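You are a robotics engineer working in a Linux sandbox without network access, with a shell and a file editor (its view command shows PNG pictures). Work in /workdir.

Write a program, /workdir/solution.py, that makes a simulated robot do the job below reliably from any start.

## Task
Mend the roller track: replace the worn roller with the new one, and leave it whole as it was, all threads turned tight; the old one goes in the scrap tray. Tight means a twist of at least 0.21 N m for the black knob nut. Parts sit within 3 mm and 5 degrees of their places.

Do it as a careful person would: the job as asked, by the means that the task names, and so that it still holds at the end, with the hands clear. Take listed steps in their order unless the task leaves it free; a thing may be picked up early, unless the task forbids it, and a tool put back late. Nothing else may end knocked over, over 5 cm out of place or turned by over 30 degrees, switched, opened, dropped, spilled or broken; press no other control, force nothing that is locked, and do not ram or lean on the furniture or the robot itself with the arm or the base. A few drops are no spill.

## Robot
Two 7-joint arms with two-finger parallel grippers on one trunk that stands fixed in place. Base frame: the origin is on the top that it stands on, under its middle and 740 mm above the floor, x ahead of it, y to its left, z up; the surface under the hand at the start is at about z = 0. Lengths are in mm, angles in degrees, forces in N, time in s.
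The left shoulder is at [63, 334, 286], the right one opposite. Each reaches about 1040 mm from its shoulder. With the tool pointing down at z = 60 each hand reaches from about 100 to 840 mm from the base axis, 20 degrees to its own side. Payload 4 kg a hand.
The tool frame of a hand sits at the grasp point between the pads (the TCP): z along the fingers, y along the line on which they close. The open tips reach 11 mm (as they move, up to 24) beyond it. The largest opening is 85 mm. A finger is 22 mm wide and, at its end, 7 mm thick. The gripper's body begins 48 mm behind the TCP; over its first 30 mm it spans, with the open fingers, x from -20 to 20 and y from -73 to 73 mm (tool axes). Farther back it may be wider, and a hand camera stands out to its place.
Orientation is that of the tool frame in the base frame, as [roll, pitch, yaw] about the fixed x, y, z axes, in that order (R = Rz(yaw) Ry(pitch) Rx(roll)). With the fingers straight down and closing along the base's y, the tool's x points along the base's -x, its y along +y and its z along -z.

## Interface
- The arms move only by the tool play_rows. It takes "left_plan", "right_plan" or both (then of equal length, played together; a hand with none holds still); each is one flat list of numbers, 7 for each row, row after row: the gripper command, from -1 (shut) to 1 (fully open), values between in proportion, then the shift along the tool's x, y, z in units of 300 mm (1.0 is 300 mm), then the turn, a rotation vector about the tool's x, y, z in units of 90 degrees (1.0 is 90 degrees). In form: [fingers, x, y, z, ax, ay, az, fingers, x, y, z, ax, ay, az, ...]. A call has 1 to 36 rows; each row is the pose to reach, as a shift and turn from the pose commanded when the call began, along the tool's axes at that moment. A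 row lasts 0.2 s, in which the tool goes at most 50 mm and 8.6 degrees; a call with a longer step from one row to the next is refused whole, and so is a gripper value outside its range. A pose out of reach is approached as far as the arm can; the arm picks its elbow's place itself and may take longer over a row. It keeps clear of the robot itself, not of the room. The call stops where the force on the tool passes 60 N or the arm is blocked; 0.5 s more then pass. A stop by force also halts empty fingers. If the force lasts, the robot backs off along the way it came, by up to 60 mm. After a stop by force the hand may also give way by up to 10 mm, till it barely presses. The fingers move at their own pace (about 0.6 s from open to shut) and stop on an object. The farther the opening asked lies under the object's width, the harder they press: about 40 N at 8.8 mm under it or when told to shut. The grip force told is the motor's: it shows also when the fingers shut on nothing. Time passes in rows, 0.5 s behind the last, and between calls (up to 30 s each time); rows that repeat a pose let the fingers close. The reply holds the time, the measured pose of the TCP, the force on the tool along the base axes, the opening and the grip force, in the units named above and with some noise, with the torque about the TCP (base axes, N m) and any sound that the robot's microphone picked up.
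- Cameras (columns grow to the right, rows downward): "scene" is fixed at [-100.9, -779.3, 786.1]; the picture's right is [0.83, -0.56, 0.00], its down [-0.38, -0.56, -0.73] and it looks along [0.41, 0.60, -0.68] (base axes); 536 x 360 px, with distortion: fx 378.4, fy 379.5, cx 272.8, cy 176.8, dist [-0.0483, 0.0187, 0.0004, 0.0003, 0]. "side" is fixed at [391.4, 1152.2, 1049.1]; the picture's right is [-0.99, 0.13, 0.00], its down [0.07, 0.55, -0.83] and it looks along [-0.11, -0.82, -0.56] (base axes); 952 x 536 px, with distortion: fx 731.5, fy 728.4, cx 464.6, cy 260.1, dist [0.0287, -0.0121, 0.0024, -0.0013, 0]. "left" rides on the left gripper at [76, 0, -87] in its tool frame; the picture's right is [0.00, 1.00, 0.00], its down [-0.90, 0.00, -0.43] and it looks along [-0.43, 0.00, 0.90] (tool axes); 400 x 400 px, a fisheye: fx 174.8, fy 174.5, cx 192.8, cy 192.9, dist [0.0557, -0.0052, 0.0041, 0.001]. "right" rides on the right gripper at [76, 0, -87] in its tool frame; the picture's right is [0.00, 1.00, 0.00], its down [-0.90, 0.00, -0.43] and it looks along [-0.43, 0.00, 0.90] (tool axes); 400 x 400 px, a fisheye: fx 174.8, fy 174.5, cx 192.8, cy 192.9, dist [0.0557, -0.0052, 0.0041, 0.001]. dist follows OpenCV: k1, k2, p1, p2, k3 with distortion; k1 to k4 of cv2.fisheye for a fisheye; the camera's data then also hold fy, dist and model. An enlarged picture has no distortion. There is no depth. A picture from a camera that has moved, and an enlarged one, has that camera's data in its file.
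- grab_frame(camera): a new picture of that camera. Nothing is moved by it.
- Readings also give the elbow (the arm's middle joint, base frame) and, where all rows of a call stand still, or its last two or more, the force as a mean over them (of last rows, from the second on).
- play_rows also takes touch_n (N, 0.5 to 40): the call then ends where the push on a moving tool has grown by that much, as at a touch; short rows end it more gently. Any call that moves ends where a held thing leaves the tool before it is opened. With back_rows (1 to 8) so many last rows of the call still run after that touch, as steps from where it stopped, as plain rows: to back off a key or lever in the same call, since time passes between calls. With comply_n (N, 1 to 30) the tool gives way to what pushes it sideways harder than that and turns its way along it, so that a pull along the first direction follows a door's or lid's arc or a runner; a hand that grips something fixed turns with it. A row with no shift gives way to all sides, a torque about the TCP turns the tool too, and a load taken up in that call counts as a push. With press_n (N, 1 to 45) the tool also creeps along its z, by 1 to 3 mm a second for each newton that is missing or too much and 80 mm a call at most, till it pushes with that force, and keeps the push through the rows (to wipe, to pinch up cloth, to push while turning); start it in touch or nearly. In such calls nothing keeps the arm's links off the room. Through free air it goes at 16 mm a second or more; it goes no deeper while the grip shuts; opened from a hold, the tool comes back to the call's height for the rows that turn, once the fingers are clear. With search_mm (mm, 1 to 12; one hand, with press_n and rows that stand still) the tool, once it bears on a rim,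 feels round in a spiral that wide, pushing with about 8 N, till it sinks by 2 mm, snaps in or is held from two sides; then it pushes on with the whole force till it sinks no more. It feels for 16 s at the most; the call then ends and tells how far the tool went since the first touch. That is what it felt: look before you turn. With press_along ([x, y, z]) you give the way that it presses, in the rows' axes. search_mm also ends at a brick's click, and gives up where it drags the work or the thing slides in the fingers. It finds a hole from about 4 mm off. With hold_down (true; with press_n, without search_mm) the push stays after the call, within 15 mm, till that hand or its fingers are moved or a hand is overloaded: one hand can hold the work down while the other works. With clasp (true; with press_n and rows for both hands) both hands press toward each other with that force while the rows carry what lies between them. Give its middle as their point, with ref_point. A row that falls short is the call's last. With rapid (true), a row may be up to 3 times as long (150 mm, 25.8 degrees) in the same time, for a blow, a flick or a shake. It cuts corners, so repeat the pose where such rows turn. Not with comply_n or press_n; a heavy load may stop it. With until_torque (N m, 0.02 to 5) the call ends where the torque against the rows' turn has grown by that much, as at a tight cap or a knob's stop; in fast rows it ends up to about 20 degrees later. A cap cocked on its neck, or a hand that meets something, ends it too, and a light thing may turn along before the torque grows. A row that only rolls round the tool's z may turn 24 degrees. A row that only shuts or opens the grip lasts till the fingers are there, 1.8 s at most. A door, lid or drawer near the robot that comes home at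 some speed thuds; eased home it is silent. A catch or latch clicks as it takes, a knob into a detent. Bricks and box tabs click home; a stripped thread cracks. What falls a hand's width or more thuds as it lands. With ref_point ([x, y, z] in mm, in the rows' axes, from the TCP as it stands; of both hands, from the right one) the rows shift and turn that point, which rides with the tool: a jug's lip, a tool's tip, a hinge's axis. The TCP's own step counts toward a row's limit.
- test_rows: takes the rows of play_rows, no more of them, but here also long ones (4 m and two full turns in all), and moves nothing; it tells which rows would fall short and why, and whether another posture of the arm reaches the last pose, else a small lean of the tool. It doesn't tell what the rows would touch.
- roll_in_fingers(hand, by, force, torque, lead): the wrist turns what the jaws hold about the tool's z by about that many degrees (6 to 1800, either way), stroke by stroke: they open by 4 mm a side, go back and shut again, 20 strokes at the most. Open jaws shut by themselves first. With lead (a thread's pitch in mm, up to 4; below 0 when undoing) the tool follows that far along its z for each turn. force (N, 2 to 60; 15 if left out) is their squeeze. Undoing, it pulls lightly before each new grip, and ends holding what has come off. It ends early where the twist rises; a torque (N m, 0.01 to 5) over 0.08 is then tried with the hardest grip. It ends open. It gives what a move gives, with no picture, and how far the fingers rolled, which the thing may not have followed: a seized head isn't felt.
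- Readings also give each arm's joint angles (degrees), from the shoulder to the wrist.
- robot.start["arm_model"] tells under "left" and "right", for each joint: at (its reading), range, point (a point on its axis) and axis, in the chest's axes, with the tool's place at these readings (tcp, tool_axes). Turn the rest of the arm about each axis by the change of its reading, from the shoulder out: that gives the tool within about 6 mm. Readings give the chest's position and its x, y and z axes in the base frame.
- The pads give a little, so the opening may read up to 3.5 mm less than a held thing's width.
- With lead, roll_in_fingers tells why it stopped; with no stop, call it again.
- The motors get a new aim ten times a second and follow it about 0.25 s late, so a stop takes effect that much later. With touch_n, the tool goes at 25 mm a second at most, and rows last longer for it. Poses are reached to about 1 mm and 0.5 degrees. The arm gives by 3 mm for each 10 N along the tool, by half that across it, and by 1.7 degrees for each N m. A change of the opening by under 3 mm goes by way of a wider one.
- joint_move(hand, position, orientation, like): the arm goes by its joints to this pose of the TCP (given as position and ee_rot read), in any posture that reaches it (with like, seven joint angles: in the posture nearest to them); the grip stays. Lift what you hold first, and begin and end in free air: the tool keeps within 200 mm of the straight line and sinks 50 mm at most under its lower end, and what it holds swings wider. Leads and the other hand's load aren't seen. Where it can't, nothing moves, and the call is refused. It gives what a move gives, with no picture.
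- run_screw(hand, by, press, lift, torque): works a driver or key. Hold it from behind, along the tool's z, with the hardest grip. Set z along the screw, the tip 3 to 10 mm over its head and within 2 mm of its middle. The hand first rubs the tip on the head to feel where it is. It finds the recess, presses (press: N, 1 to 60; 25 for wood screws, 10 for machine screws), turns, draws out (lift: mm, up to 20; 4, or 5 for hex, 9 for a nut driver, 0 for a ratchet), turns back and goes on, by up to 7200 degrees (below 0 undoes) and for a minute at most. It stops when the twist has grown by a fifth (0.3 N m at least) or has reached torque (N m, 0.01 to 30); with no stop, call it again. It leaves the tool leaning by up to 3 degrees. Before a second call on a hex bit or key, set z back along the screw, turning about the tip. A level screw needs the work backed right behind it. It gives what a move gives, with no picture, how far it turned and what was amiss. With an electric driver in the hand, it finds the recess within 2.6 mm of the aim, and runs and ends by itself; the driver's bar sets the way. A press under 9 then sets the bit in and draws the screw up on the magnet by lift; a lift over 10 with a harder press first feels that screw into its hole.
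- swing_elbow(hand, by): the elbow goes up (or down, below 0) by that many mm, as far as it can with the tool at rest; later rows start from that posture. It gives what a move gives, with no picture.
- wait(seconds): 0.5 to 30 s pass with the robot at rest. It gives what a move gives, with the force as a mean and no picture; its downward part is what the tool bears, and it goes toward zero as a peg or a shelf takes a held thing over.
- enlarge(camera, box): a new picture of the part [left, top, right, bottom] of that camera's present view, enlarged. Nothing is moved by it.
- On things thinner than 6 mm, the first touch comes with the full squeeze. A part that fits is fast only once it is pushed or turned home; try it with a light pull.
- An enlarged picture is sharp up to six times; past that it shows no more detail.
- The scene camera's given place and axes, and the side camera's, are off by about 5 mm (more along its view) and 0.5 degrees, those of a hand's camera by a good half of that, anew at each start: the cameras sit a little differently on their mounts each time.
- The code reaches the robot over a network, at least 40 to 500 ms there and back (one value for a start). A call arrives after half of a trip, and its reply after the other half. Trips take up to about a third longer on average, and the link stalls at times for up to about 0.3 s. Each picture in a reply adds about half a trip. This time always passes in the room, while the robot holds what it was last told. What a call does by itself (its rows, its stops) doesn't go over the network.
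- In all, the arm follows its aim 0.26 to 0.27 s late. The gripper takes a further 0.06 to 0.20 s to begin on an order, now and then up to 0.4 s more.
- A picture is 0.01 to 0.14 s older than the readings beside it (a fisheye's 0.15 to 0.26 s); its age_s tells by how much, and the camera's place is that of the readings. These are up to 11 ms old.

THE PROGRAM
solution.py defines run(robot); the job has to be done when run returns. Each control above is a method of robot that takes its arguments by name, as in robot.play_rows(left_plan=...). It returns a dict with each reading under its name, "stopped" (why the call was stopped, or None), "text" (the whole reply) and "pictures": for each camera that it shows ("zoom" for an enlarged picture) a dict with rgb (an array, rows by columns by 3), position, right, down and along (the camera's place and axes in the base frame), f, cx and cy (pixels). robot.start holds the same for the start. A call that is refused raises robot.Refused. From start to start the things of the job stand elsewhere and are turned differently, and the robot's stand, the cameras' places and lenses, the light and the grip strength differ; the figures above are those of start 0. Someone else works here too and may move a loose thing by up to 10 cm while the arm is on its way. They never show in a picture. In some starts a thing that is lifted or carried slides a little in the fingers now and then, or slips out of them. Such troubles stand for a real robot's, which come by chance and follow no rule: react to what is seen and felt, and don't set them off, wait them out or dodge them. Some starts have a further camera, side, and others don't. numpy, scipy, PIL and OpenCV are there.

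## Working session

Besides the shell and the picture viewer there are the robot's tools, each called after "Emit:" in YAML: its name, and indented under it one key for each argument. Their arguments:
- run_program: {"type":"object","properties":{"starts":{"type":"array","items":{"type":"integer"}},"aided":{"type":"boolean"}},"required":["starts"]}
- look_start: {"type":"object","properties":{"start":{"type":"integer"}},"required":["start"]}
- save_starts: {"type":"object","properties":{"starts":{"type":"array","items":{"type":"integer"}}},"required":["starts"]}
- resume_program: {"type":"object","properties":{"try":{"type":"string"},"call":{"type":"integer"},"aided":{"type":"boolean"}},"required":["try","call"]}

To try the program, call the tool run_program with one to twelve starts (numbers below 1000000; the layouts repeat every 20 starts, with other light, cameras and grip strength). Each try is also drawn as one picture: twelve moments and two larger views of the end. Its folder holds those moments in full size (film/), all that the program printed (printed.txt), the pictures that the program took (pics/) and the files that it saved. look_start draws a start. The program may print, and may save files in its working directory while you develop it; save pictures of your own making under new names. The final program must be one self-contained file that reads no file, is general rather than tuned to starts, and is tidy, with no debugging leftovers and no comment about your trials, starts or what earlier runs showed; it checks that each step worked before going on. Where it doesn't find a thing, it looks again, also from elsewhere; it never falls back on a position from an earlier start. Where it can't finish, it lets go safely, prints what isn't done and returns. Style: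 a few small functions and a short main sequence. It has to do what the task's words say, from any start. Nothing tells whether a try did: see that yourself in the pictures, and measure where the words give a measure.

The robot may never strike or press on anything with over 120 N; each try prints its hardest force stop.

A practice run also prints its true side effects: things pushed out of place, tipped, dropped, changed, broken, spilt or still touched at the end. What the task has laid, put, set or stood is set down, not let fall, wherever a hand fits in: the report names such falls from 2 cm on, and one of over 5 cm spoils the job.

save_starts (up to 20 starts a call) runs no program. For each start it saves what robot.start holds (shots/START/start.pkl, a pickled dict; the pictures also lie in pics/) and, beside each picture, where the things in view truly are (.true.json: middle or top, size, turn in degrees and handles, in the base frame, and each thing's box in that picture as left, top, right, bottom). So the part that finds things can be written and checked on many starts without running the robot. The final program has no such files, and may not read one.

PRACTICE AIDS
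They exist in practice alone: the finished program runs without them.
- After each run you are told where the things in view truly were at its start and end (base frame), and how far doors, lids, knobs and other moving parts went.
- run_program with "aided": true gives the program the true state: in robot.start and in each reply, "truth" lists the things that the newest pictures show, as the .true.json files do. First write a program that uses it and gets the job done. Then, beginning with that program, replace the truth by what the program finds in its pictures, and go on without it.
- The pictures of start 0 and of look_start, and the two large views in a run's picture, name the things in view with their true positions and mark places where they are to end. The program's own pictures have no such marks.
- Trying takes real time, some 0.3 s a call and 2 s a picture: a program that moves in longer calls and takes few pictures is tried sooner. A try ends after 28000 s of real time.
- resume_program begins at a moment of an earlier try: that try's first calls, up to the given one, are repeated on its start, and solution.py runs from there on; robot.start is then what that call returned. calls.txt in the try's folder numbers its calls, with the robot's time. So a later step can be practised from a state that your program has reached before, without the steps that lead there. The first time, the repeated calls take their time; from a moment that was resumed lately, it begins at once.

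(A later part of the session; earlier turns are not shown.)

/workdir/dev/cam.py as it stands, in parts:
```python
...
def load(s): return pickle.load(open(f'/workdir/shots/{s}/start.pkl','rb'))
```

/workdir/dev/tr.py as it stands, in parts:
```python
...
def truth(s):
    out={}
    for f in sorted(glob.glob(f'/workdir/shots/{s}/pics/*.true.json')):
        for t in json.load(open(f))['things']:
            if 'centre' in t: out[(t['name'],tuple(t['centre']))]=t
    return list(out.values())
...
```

```bash
cd /workdir && ls -la . dev runs && cat dev/base.py && echo ------- && cat solution.py | tail -60
```

```text
.:
total 36
drwxr-xr-x  7 agent agent 4096 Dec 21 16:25 .
drwxr-xr-x 22 root  root  4096 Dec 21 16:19 ..
drwxr-xr-x  2 agent agent 4096 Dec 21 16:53 dev
drwxr-xr-x  2 agent agent 4096 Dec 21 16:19 pics
drwxr-xr-x 24 agent agent 4096 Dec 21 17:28 runs
drwxr-xr-x 22 agent agent 4096 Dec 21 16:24 shots
-rw-r--r--  1 agent agent 7181 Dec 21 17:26 solution.py
drwxr-xr-x  3 agent agent 4096 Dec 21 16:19 start0

dev:
total 13236
drwxr-xr-x 2 agent agent    4096 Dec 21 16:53 .
drwxr-xr-x 7 agent agent    4096 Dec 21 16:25 ..
-rw-r--r-- 1 agent agent    5038 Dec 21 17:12 base.py
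-rw-r--r-- 1 agent agent     726 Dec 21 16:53 cam.py
-rw-r--r-- 1 agent agent 1225389 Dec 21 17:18 m.png
-rw-r--r-- 1 agent agent 3524083 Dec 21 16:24 m_left.png
-rw-r--r-- 1 agent agent 3405082 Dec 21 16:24 m_right.png
-rw-r--r-- 1 agent agent 5358583 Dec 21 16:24 m_scene.png
-rw-r--r-- 1 agent agent     572 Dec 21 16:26 mont.py
-rw-r--r-- 1 agent agent     633 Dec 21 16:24 tr.py

runs:
total 96
drwxr-xr-x 24 agent agent 4096 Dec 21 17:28 .
drwxr-xr-x  7 agent agent 4096 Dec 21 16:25 ..
drwxr-xr-x  4 agent agent 4096 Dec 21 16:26 002_start0
drwxr-xr-x  4 agent agent 4096 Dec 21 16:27 003_start0
drwxr-xr-x  4 agent agent 4096 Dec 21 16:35 004_start0
drwxr-xr-x  4 agent agent 4096 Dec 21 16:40 005_start0
drwxr-xr-x  4 agent agent 4096 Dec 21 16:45 006_start0
drwxr-xr-x  4 agent agent 4096 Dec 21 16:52 007_start0
drwxr-xr-x  4 agent agent 4096 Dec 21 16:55 008_start14
drwxr-xr-x  4 agent agent 4096 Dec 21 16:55 008_start9
drwxr-xr-x  4 agent agent 4096 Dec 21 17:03 009_start9
drwxr-xr-x  4 agent agent 4096 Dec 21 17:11 010_start0
drwxr-xr-x  4 agent agent 4096 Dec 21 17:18 011_start0
drwxr-xr-x  4 agent agent 4096 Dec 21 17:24 012_start0
drwxr-xr-x  4 agent agent 4096 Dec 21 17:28 013_start1
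drwxr-xr-x  4 agent agent 4096 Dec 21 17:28 013_start10
drwxr-xr-x  4 agent agent 4096 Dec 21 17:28 013_start11
drwxr-xr-x  4 agent agent 4096 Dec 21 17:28 013_start12
drwxr-xr-x  4 agent agent 4096 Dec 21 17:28 013_start14
drwxr-xr-x  4 agent agent 4096 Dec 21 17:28 013_start15
drwxr-xr-x  4 agent agent 4096 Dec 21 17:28 013_start2
drwxr-xr-x  4 agent agent 4096 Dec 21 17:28 013_start4
drwxr-xr-x  4 agent agent 4096 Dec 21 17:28 013_start5
drwxr-xr-x  4 agent agent 4096 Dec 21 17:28 013_start7
import numpy as np, cv2, pickle
from scipy.spatial.transform import Rotation as Rot

def rz(a): return Rot.from_euler('z',a,degrees=True).as_matrix()
def ry(a): return Rot.from_euler('y',a,degrees=True).as_matrix()
def frame(h,lean=0.0):
    "camera side toward heading h; lean>0 puts the wrist toward the camera side"
    return rz(h)@ry(lean)@np.diag([1.,-1,-1])

class Arm:
    def __init__(s, robot, name):
        s.robot, s.name = robot, name
        s.r = robot.start
        s.grip = 1.0 if s.r[name+'_grasp_force']<10 and s.gap>80 else (-1.0 if s.r[name+'_grasp_force']>10 else s.gap/42.5-1)
        s.sync()
    def sync(s): s.cp,s.cR=s.p,s.R
    @property
    def p(s): return np.array(s.r[s.name+'_position'],float)
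    @property
    def R(s): return Rot.from_euler('xyz',s.r[s.name+'_ee_rot'],degrees=True).as_matrix()
    @property
    def gap(s): return s.r[s.name+'_finger_gap']
    @property
    def F(s): return np.array(s.r[s.name+'_contact_force'])
    @property
    def T(s): return np.array(s.r[s.name+'_ft_torque'])
    def show(s,tag=''):
        r=s.r;n=s.name
        print(tag,'t',r['time_s'],r[n+'_position'],r[n+'_ee_rot'],'F',r[n+'_contact_force'],'T',r[n+'_ft_torque'],'gap',r[n+'_finger_gap'],r[n+'_grasp_force'],'J',[round(j) for j in r[n+'_joint angles']],r.get('stopped') or '',r.get('sound') or '')
    def play(s, rows, **kw):
        s.r = s.robot.play_rows(**{s.name+'_plan':[float(v) for r in rows for v in r]}, **kw)
        if s.r['stopped'] or 'press_n' in kw or 'comply_n' in kw: s.sync()
        else:
            r=np.array(rows[-1],float); s.cp=s.cp+s.cR@r[1:4]*300; s.cR=s.cR@Rot.from_rotvec(r[4:7]*90,degrees=True).as_matrix()
        s.grip=rows[-1][0]
        return s.r
    def row(s,p,R,g=None):
        return [s.grip if g is None else g,*(s.cR.T@(np.array(p,float)-s.cp)/300),*(Rot.from_matrix(s.cR.T@R).as_rotvec(degrees=True)/90)]
    def rows(s,p,R,step=40,rstep=8):
        r=np.array(s.row(p,R)[1:])
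        n=int(max(1,np.ceil(np.linalg.norm(r[:3])*300/step),np.ceil(np.linalg.norm(r[3:])*90/rstep)))
        return [[s.grip,*(r*k/n)] for k in range(1,n+1)]
    def move(s,p,R=None,step=40,hold=0,**kw):
        R=s.cR if R is None else R
        while True:
            rows=s.rows(p,R,step)
            last=len(rows)+hold<=36
            s.play(rows+[rows[-1]]*hold if last else rows[:30],**kw)
            if last or s.r['stopped']: return s.r
    def fingers(s,gap,n=1):
        s.grip=float(np.clip(gap/42.5-1,-1,1))
        return s.play([[s.grip,0,0,0,0,0,0]]*n)
    def wait(s,t=0.5):
        s.r=s.robot.wait(seconds=t)
def save(name,pic):
    cv2.imwrite(name+'.png',pic['rgb'][:,:,::-1]); pickle.dump(pic,open(name+'.pkl','wb'))
def fish(d,k):
    r=np.hypot(d[0],d[1]); th=np.arctan2(r,d[2])
    t=th*(1+k[0]*th**2+k[1]*th**4+k[2]*th**6+k[3]*th**8)
    return t*d[0]/r,t*d[1]/r
def zoom(A,P,h,name,show='knob'):
    pic=A.robot.start['pictures'].get(A.name) or dict(dist=[0.0557,-0.0052,0.0041,0.001],f=174.8,fy=174.5,cx=192.8,cy=192.9)
    d=A.R.T@(np.array(P,float)-A.p)-[76,0,-87]
    d=np.array([[0,1,0],[-.9023,0,-.4311],[-.4311,0,.9023]])@d
    a,b=fish(d,pic['dist']); u,v=pic['cx']+pic['f']*a,pic['cy']+pic['fy']*b
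    r=A.robot.enlarge(camera=A.name,box=[int(u-h),int(v-h),int(u+h),int(v+h)])
    save(name,r['pictures']['zoom'])
    print(name,[ (t['name'],t.get('centre'),t['yaw'],t.get('tilt')) for t in r.get('truth',[]) if show in t['name']])
def roll(g,a0,a1,dz=0,step=23.5):
    n=int(np.ceil(abs(a1-a0)/step))
    return [[g,0,0,dz/300,0,0,(a0+(a1-a0)*k/n)/90] for k in range(1,n+1)]
def G(gap): return gap/42.5-1
import re
def test(A,poses):
    rows=[A.row(p,R) for p,R in poses]
    t=A.robot.test_rows(**{A.name+'_plan':[float(v) for r in rows for v in r]})['text']
    m=re.search(r'short: row ([\d, ]+)',t)
    return ([int(v)-1 for v in m.group(1).replace(',',' ').split()] if m else []),t
def undo(L,K,h=-90,S=280):
    L.grip=G(38)
    L.move([K[0],K[1],130],frame(h)); 
    L.move([K[0],K[1],88],hold=1)
    L.play(roll(G(38),0,S/2)); L.show('pre')
    rows=[[-1,0,0,0,0,0,0]]+roll(-1,0,-S)+[[-1,0,0,-5/300,0,0,-S/90]]*2
    L.play(rows); L.show('first')
    for i in range(10):
        d=5-S/360
        rows=[[-1,0,0,d/300,0,0,0],[G(38),0,0,d/300,0,0,0]]+roll(G(38),0,S,d)+[[-1,0,0,d/300,0,0,S/90]]+roll(-1,S,0,d)+[[-1,0,0,(d-5)/300,0,0,0]]*2
        L.play(rows)
        if L.cp[2]-L.p[2]<1.5: break
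    L.show(f'undo {i}')
    L.move(L.cp+[0,0,20],step=10)
    L.play(roll(-1,0,S/2)); L.show('mid')
def things(A,name):
    r=A.robot.grab_frame(camera=A.name)
    return [(t['name'],t.get('centre'),t['yaw'],t.get('tilt')) for t in r['truth'] if name in t['name']]
def fine(A,p,R=None,tol=0.35,n=4):
    R=A.cR if R is None else R
    p=np.array(p,float)
    A.move(p,R,hold=1)
    for i in range(n):
        e=p-A.p; a=Rot.from_matrix(R@A.R.T).as_rotvec(degrees=True)
        print('   fine',e.round(1),a.round(2))
        if np.abs(e).max()<tol and np.abs(a).max()<0.25: break
        A.sync(); A.move(p,R,hold=1)
    A.cp,A.cR=p,R
-------
    L.play(rows); L.show('first')
    for i in range(10):
        d=5-S/360
        rows=[[-1,0,0,d/300,0,0,0],[G(38),0,0,d/300,0,0,0]]+roll(G(38),0,S,d)+[[-1,0,0,d/300,0,0,S/90]]+roll(-1,S,0,d)+[[-1,0,0,(d-5)/300,0,0,0]]*2
        L.play(rows)
        if L.cp[2]-L.p[2]<1.5: break
    L.show(f'undo {i}')
    L.move(L.cp+[0,0,20],step=10)
    L.play(roll(-1,0,S/2)); L.show('mid')
def things(A,name):
    r=A.robot.grab_frame(camera=A.name)
    return [(t['name'],t.get('centre'),t['yaw'],t.get('tilt')) for t in r['truth'] if name in t['name']]
def fine(A,p,R=None,tol=0.35,n=4):
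    R=A.cR if R is None else R
    p=np.array(p,float)
    A.move(p,R,hold=1)
    for i in range(n):
        e=p-A.p; a=Rot.from_matrix(R@A.R.T).as_rotvec(degrees=True)
        print('   fine',e.round(1),a.round(2))
        if np.abs(e).max()<tol and np.abs(a).max()<0.25: break
        A.sync(); A.move(p,R,hold=1)
    A.cp,A.cR=p,R
seen={}
def watch(A,tag):
    r=A.robot.grab_frame(camera=A.name); A.r={**A.r,**r}
    new=None
    for t in r['truth']:
        if 'centre' not in t: continue
        if t['name'] in ('scrap tray','leaflet','roller rest'):
            o=seen.get(t['name'])
            if o and np.linalg.norm(np.subtract(o['centre'],t['centre']))>3: print('MOVED',tag,t['name'],o['centre'],o['yaw'],t['centre'],t['yaw'])
            seen[t['name']]=t
        if t['name']=='roller' and not any(np.linalg.norm(np.subtract(t['centre'],c))<3 for c in seen['fixed']): new=t
    if new: print(tag,'t',r['time_s'],'roller',new['centre'],new['yaw'],new['tilt'],'in tool',(A.R.T@(np.array(new['centre'])-A.p)).round(1),'gap',A.gap,A.r.get('stopped') or '')
    return new,r['pictures'][A.name]
def run(robot):
    L=Arm(robot,'left');R=Arm(robot,'right')
    T=robot.start['truth']
    seen['fixed']=[t['centre'] for t in T if t['name']=='roller' and t['centre'][2]>32]
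    for t in T:
        if 'centre' in t: seen[t['name']]=t
    new=[t for t in T if t['name']=='roller' and t['centre'][2]<32][0]
    L.move([420,380,400],frame(150+40)); 
    R.grip=G(44); R.move([330,-300,330],frame(-90))
    for rep in range(3):
        for k in range(2):
            N=np.array(new['centre']); f=frame(new['yaw']+90)
            if rep==0 and k==0: R.move([N[0],N[1],320],f)
            R.move(N+[0,0,110],f); n2,pic=watch(R,'hover'); new=n2 or new
            if np.linalg.norm(N-new['centre'])<3: break
        N=np.array(new['centre']); f=frame(new['yaw']+90)
        R.move(N+[0,0,40],f); R.move(N+[0,0,17],touch_n=6); R.fingers(0); watch(R,'grip')
        if R.gap<20: R.fingers(44); R.move(N+[0,0,110]); new=watch(R,'miss')[0] or new; continue
        for i,d in enumerate(([0,0,50],[0,0,100],[0,-200,100],[0,0,100])):
            R.move(N+d,step=25); s=R.r['stopped']
            if s: print('STOP',s)
            n2,pic=watch(R,f'carry{i}'); save(f'c{rep}{i}',pic)
            if R.gap<20: 
                R.wait(3); watch(R,'after'); return
        R.move(N+[0,0,35]); R.move(N+[0,0,12],touch_n=4); R.fingers(44); R.move(N+[0,0,110]); new=watch(R,'put')[0] or new
```

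```bash
cd /workdir && cat dev/cam.py dev/tr.py dev/mont.py; python3 -c "
import sys; sys.path.insert(0,'dev')
from tr import *
import json
t=truth(0)
print(type(t))
print(json.dumps(t)[:5000])
"; nproc; python3 -c "import cv2, scipy, numpy; print(cv2.__version__, scipy.__version__, numpy.__version__)"
```

```text
import numpy as np,cv2,pickle
def project(pic,P):
    P=np.asarray(P,float); M=np.array([pic['right'],pic['down'],pic['along']])
    v=(P-pic['position'])@M.T
    x,y,z=v[...,0],v[...,1],v[...,2]
    if pic.get('model')=='fisheye':
        r=np.hypot(x,y)+1e-9; th=np.arctan2(r,z); k=pic['dist']
        t=th*(1+k[0]*th**2+k[1]*th**4+k[2]*th**6+k[3]*th**8); a,b=t*x/r,t*y/r
    else:
        a,b=x/z,y/z
        if 'dist' in pic:
            k=pic['dist'];r2=a*a+b*b;g=1+k[0]*r2+k[1]*r2*r2
            a,b=a*g+2*k[2]*a*b+k[3]*(r2+2*a*a),b*g+k[2]*(r2+2*b*b)+2*k[3]*a*b
    return np.stack([pic['cx']+pic['f']*a,pic['cy']+pic.get('fy',pic['f'])*b],-1)
def load(s): return pickle.load(open(f'/workdir/shots/{s}/start.pkl','rb'))
import json,glob,pickle
def truth(s):
    out={}
    for f in sorted(glob.glob(f'/workdir/shots/{s}/pics/*.true.json')):
        for t in json.load(open(f))['things']:
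            if 'centre' in t: out[(t['name'],tuple(t['centre']))]=t
    return list(out.values())
if __name__=='__main__':
  for s in range(20):
    d=pickle.load(open(f'/workdir/shots/{s}/start.pkl','rb'))
    print('---',s,list(d['pictures']),d['left_position'],d['right_position'],d['left_ee_rot'],d['right_ee_rot'],d['chest position'])
    for t in sorted(truth(s),key=lambda t:t['name']):
        print('  ',t['name'],t['centre'],t['size'],t['yaw'],t['tilt'])
import sys,cv2,numpy as np,os
out=sys.argv[1]; n=int(sys.argv[2]); size=int(sys.argv[3]); ims=[]
for f in sys.argv[4:]:
    im=cv2.imread(f); s=size/max(im.shape[:2]); im=cv2.resize(im,None,fx=s,fy=s,interpolation=cv2.INTER_CUBIC if s>1 else cv2.INTER_AREA)
    c=np.zeros((size,size,3),np.uint8); c[:im.shape[0],:im.shape[1]]=im[:size,:size]
    cv2.putText(c,'/'.join(f.split('/')[-2:])[-28:],(3,14),0,0.45,(0,255,255),1); ims.append(c)
while len(ims)%n: ims.append(np.zeros_like(ims[0]))
cv2.imwrite(out,np.vstack([np.hstack(ims[i:i+n]) for i in range(0,len(ims),n)]))
<class 'list'>
[{"name": "roller", "centre": [290.0, -85.0, 36.0], "size": [28.0, 28.0, 141.0], "yaw": -90.0, "tilt": 90, "foot_top_z": [22.0, 50.0], "box": [408, 318, 463, 335]}, {"name": "roller", "centre": [290.0, -135.0, 36.0], "size": [28.0, 28.0, 141.0], "yaw": -90.0, "tilt": 90, "foot_top_z": [22.0, 50.0], "box": [407, 304, 460, 321]}, {"name": "roller", "centre": [290.0, -185.0, 36.0], "size": [28.0, 28.0, 141.0], "yaw": -90.0, "tilt": 90, "foot_top_z": [22.0, 50.0], "box": [405, 291, 457, 308]}, {"name": "roller", "centre": [290.0, -235.0, 36.0], "size": [28.0, 28.0, 141.0], "yaw": -90.0, "tilt": 90, "foot_top_z": [22.0, 50.0], "box": [404, 279, 455, 295]}, {"name": "roller", "centre": [256.0, 106.0, 28.0], "size": [28.0, 28.0, 141.0], "yaw": -89.0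, "tilt": 90, "foot_top_z": [12.0, 44.0], "box": [427, 378, 498, 399]}, {"name": "roller", "centre": [290.0, -335.0, 36.0], "size": [28.0, 28.0, 141.0], "yaw": -90.0, "tilt": 90, "foot_top_z": [22.0, 50.0], "box": [401, 256, 450, 271]}, {"name": "guide rail", "centre": [222.0, -210.0, 54.0], "size": [320.0, 18.0, 16.0], "yaw": -90.0, "tilt": 0, "foot_top_z": [46.0, 62.0], "box": [447, 245, 472, 331]}, {"name": "guide rail", "centre": [358.0, -210.0, 54.0], "size": [320.0, 18.0, 16.0], "yaw": -90.0, "tilt": 0, "foot_top_z": [46.0, 62.0], "box": [393, 249, 409, 337]}, {"name": "black knob nut", "centre": [222.0, -210.0, 70.0], "size": [28.0, 28.0, 15.0], "yaw": -90.0, "tilt": 0, "foot_top_z": [62.0, 77.0], "box": [453, 273, 465, 283]}, {"name": "black knob nut", "centre": [358.0, -210.0, 70.0], "size": [28.0, 28.0, 15.0], "yaw": -90.0, "tilt": 0, "foot_top_z": [62.0, 77.0], "box": [394, 277, 406, 288]}, {"name": "worn roller", "centre": [290.0, -285.0, 36.0], "size": [28.0, 28.0, 141.0], "yaw": -90.0, "tilt": 90, "foot_top_z": [22.0, 50.0], "box": [403, 267, 452, 282]}, {"name": "scrap tray", "centre": [300.0, -510.0, 18.0], "size": [110.0, 180.0, 35.0], "yaw": -90.0, "tilt": 0, "foot_top_z": [0.0, 35.0], "box": [380, 215, 451, 250]}, {"name": "leaflet", "centre": [537.0, -214.0, 133.0], "size": [420.0, 193.0, 265.0], "yaw": -99.0, "tilt": 0, "foot_top_z": [0.0, 265.0], "box": [258, 169, 376, 376]}, {"name": "roller rest", "centre": [256.0, 107.0, 17.0], "size": [60.0, 160.0, 34.0], "yaw": -89.0, "tilt": 0, "foot_top_z": [0.0, 34.0], "box": [421, 378, 504, 414]}]
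2
4.12.0 1.16.1 2.3.5
```

View /workdir/start0/pics/000_scene.png

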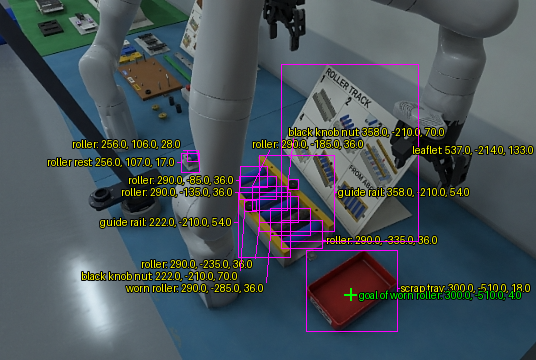

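```bash
cd /workdir && sed -i "s/print(tag,'t',r\['time_s'\],'roller'/print(tag,'t',A.r['time_s'],'roller'/" solution.py && grep -n "time_s" solution.py; for d in runs/013_*; do echo $d; tail -3 $d/printed.txt; done; ls runs/013_start1 runs/013_start1/*
```

```text
29:        print(tag,'t',r['time_s'],r[n+'_position'],r[n+'_ee_rot'],'F',r[n+'_contact_force'],'T',r[n+'_ft_torque'],'gap',r[n+'_finger_gap'],r[n+'_grasp_force'],'J',[round(j) for j in r[n+'_joint angles']],r.get('stopped') or '',r.get('sound') or '')
118:    if new: print(tag,'t',A.r['time_s'],'roller',new['centre'],new['yaw'],new['tilt'],'in tool',(A.R.T@(np.array(new['centre'])-A.p)).round(1),'gap',A.gap,A.r.get('stopped') or '')
runs/013_start1
    if new: print(tag,'t',r['time_s'],'roller',new['centre'],new['yaw'],new['tilt'],'in tool',(A.R.T@(np.array(new['centre'])-A.p)).round(1),'gap',A.gap,A.r.get('stopped') or '')
                          ~^^^^^^^^^^
KeyError: 'time_s'
runs/013_start10
    if new: print(tag,'t',r['time_s'],'roller',new['centre'],new['yaw'],new['tilt'],'in tool',(A.R.T@(np.array(new['centre'])-A.p)).round(1),'gap',A.gap,A.r.get('stopped') or '')
                          ~^^^^^^^^^^
KeyError: 'time_s'
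runs/013_start11
    if new: print(tag,'t',r['time_s'],'roller',new['centre'],new['yaw'],new['tilt'],'in tool',(A.R.T@(np.array(new['centre'])-A.p)).round(1),'gap',A.gap,A.r.get('stopped') or '')
                          ~^^^^^^^^^^
KeyError: 'time_s'
runs/013_start12
    if new: print(tag,'t',r['time_s'],'roller',new['centre'],new['yaw'],new['tilt'],'in tool',(A.R.T@(np.array(new['centre'])-A.p)).round(1),'gap',A.gap,A.r.get('stopped') or '')
                          ~^^^^^^^^^^
KeyError: 'time_s'
runs/013_start14
    if new: print(tag,'t',r['time_s'],'roller',new['centre'],new['yaw'],new['tilt'],'in tool',(A.R.T@(np.array(new['centre'])-A.p)).round(1),'gap',A.gap,A.r.get('stopped') or '')
                          ~^^^^^^^^^^
KeyError: 'time_s'
runs/013_start15
    if new: print(tag,'t',r['time_s'],'roller',new['centre'],new['yaw'],new['tilt'],'in tool',(A.R.T@(np.array(new['centre'])-A.p)).round(1),'gap',A.gap,A.r.get('stopped') or '')
                          ~^^^^^^^^^^
KeyError: 'time_s'
runs/013_start2
    if new: print(tag,'t',r['time_s'],'roller',new['centre'],new['yaw'],new['tilt'],'in tool',(A.R.T@(np.array(new['centre'])-A.p)).round(1),'gap',A.gap,A.r.get('stopped') or '')
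                          ~^^^^^^^^^^
KeyError: 'time_s'
runs/013_start4
    if new: print(tag,'t',r['time_s'],'roller',new['centre'],new['yaw'],new['tilt'],'in tool',(A.R.T@(np.array(new['centre'])-A.p)).round(1),'gap',A.gap,A.r.get('stopped') or '')
                          ~^^^^^^^^^^
KeyError: 'time_s'
runs/013_start5
    if new: print(tag,'t',r['time_s'],'roller',new['centre'],new['yaw'],new['tilt'],'in tool',(A.R.T@(np.array(new['centre'])-A.p)).round(1),'gap',A.gap,A.r.get('stopped') or '')
                          ~^^^^^^^^^^
KeyError: 'time_s'
runs/013_start7
    if new: print(tag,'t',r['time_s'],'roller',new['centre'],new['yaw'],new['tilt'],'in tool',(A.R.T@(np.array(new['centre'])-A.p)).round(1),'gap',A.gap,A.r.get('stopped') or '')
                          ~^^^^^^^^^^
KeyError: 'time_s'
runs/013_start1/calls.txt
runs/013_start1/film.png
runs/013_start1/printed.txt
runs/013_start1/solution.py

runs/013_start1:
calls.txt
film
film.png
pics
printed.txt
solution.py

runs/013_start1/film:
00_0s.png
01_0s.png
02_7s.png
03_7s.png
04_7s.png
05_7s.png
06_13s.png
07_13s.png
08_13s.png
09_13s.png
10_14s.png
11_14s.png

runs/013_start1/pics:
000_left.json
000_left.png
000_right.json
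000_right.png
000_scene.json
000_scene.png
000_side.json
000_side.png
007_right.json
007_right.png
```

```bash
cd /workdir && ls runs/002_start0 runs/003_start0 runs/004_start0 runs/010_start0 runs/011_start0 | head -120; python3 -c "
import sys; sys.path.insert(0,'dev')
from tr import *
from cam import load
for s in range(20):
    T=truth(s); d=load(s)
    g=lambda n:[t for t in T if t['name']==n]
    k=g('black knob nut'); c=[(k[0]['centre'][i]+k[1]['centre'][i])/2 for i in (0,1)]
    n=[t for t in g('roller') if t['centre'][2]<32]
    f=lambda L:[(t['centre'][:2],t['yaw']) for t in L]
    print(s,c,'new',f(n),'tray',f(g('scrap tray')),'leaf',f(g('leaflet')),'L',[round(v) for v in d['left_position']],'R',[round(v) for v in d['right_position']])
"
```

```text
runs/002_start0:
a0.pkl
a0.png
a1.pkl
a1.png
a2.pkl
a2.png
b0.pkl
b0.png
b1.pkl
b1.png
b2.pkl
b2.png
b3.pkl
b3.png
c0.pkl
c0.png
c1.pkl
c1.png
c2.pkl
c2.png
c3.pkl
c3.png
calls.txt
film
film.png
pics
printed.txt
solution.py

runs/003_start0:
a0.pkl
a0.png
b0.pkl
b0.png
b1.pkl
b1.png
b2.pkl
b2.png
b3.pkl
b3.png
b4.pkl
b4.png
b5.pkl
b5.png
calls.txt
film
film.png
pics
printed.txt
solution.py

runs/004_start0:
a0.pkl
a0.png
a1.pkl
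a1.png
b0.pkl
b0.png
b1.pkl
b1.png
b2.pkl
b2.png
b3.pkl
b3.png
b4.pkl
b4.png
b5.pkl
b5.png
calls.txt
film
film.png
pics
printed.txt
solution.py

runs/010_start0:
a0.pkl
a0.png
b222.pkl
b222.png
b358.pkl
b358.png
c222.pkl
c222.png
c358.pkl
c358.png
calls.txt
d0.pkl
d0.png
d1.pkl
d1.png
d2.pkl
d2.png
film
film.png
pics
printed.txt
solution.py

runs/011_start0:
a0.pkl
a0.png
a1.pkl
a1.png
a2.pkl
a2.png
a3.pkl
a3.png
a4.pkl
a4.png
calls.txt
d0.pkl
d0.png
d1.pkl
d1.png
film
film.png
pics
printed.txt
0 [290.0, -210.0] new [([256.0, 106.0], -89.0)] tray [([300.0, -510.0], -90.0)] leaf [([537.0, -214.0], -99.0)] L [460, -17, 378] R [416, -512, 304]
1 [290.0, -260.0] new [([364.0, 23.0], -58.0)] tray [([300.0, -560.0], -90.0)] leaf [([548.0, -326.0], -83.0)] L [458, -44, 378] R [389, -492, 302]
2 [290.0, -10.0] new [([359.0, 240.0], -124.0)] tray [([300.0, -310.0], -90.0)] leaf [([560.0, -121.0], -98.0)] L [424, 179, 336] R [414, -199, 269]
3 [240.0, -60.0] new [([129.0, 192.0], -61.0)] tray [([250.0, -360.0], -90.0)] leaf [([482.0, -10.0], -87.0)] L [457, 52, 373] R [426, -338, 298]
4 [240.0, -260.0] new [([303.0, 35.0], -79.0)] tray [([250.0, -560.0], -90.0)] leaf [([474.0, -287.0], -92.0)] L [542, -38, 288] R [466, -590, 271]
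5 [290.0, -310.0] new [([317.0, -32.0], -57.0)] tray [([300.0, -610.0], -90.0)] leaf [([604.0, -433.0], -93.0)] L [459, -27, 371] R [442, -511, 356]
6 [290.0, -10.0] new [([206.0, 275.0], -72.0)] tray [([300.0, -310.0], -90.0)] leaf [([501.0, 21.0], -90.0)] L [500, 214, 294] R [403, -222, 372]
7 [240.0, -210.0] new [([159.0, 27.0], -77.0)] tray [([250.0, -510.0], -90.0)] leaf [([476.0, -104.0], -80.0)] L [458, -41, 378] R [426, -570, 324]
8 [240.0, -210.0] new [([177.0, 21.0], -78.0)] tray [([250.0, -510.0], -90.0)] leaf [([517.0, -290.0], -78.0)] L [543, -20, 294] R [407, -516, 360]
9 [240.0, -410.0] new [([146.0, -110.0], -98.0)] tray [] leaf [([468.0, -377.0], -95.0)] L [456, -63, 378] R [398, -484, 376]
10 [290.0, -210.0] new [([292.0, 39.0], -98.0)] tray [([300.0, -510.0], -90.0)] leaf [([552.0, -77.0], -87.0)] L [452, -88, 323] R [374, -527, 362]
11 [290.0, -260.0] new [([242.0, 32.0], -68.0)] tray [([300.0, -560.0], -90.0)] leaf [([555.0, -164.0], -80.0)] L [369, -72, 340] R [436, -624, 313]
12 [290.0, -260.0] new [([423.0, -45.0], -94.0)] tray [([300.0, -560.0], -90.0)] leaf [([550.0, -377.0], -92.0)] L [456, -52, 365] R [425, -578, 334]
13 [240.0, -410.0] new [([112.0, -135.0], -59.0)] tray [([250.0, -710.0], -90.0)] leaf [([492.0, -503.0], -81.0)] L [543, -13, 311] R [409, -513, 297]
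14 [240.0, -310.0] new [([338.0, -43.0], -97.0)] tray [([250.0, -610.0], -90.0)] leaf [([498.0, -330.0], -91.0)] L [452, -88, 320] R [359, -500, 344]
15 [290.0, -10.0] new [([290.0, 248.0], -119.0)] tray [([300.0, -310.0], -90.0)] leaf [([541.0, 88.0], -97.0)] L [435, 149, 326] R [430, -162, 326]
16 [240.0, -60.0] new [([132.0, 214.0], -89.0)] tray [([250.0, -360.0], -90.0)] leaf [([518.0, -63.0], -85.0)] L [541, 54, 313] R [414, -353, 328]
17 [240.0, -410.0] new [([202.0, -97.0], -74.0)] tray [([250.0, -710.0], -90.0)] leaf [([519.0, -296.0], -81.0)] L [455, -68, 378] R [447, -598, 276]
18 [290.0, -10.0] new [([251.0, 301.0], -58.0)] tray [([146.0, -83.0], -179.0)] leaf [([575.0, 25.0], -80.0)] L [410, 209, 290] R [364, -96, 373]
19 [290.0, -410.0] new [([402.0, -180.0], -89.0)] tray [] leaf [([534.0, -493.0], -92.0)] L [457, -51, 378] R [436, -450, 371]
```

```bash
cd /workdir && python3 dev/mont.py dev/m.png 4 400 runs/002_start0/a?.png runs/002_start0/b?.png runs/002_start0/c?.png runs/011_start0/a[0-4].png
```

```text
(no output)
```

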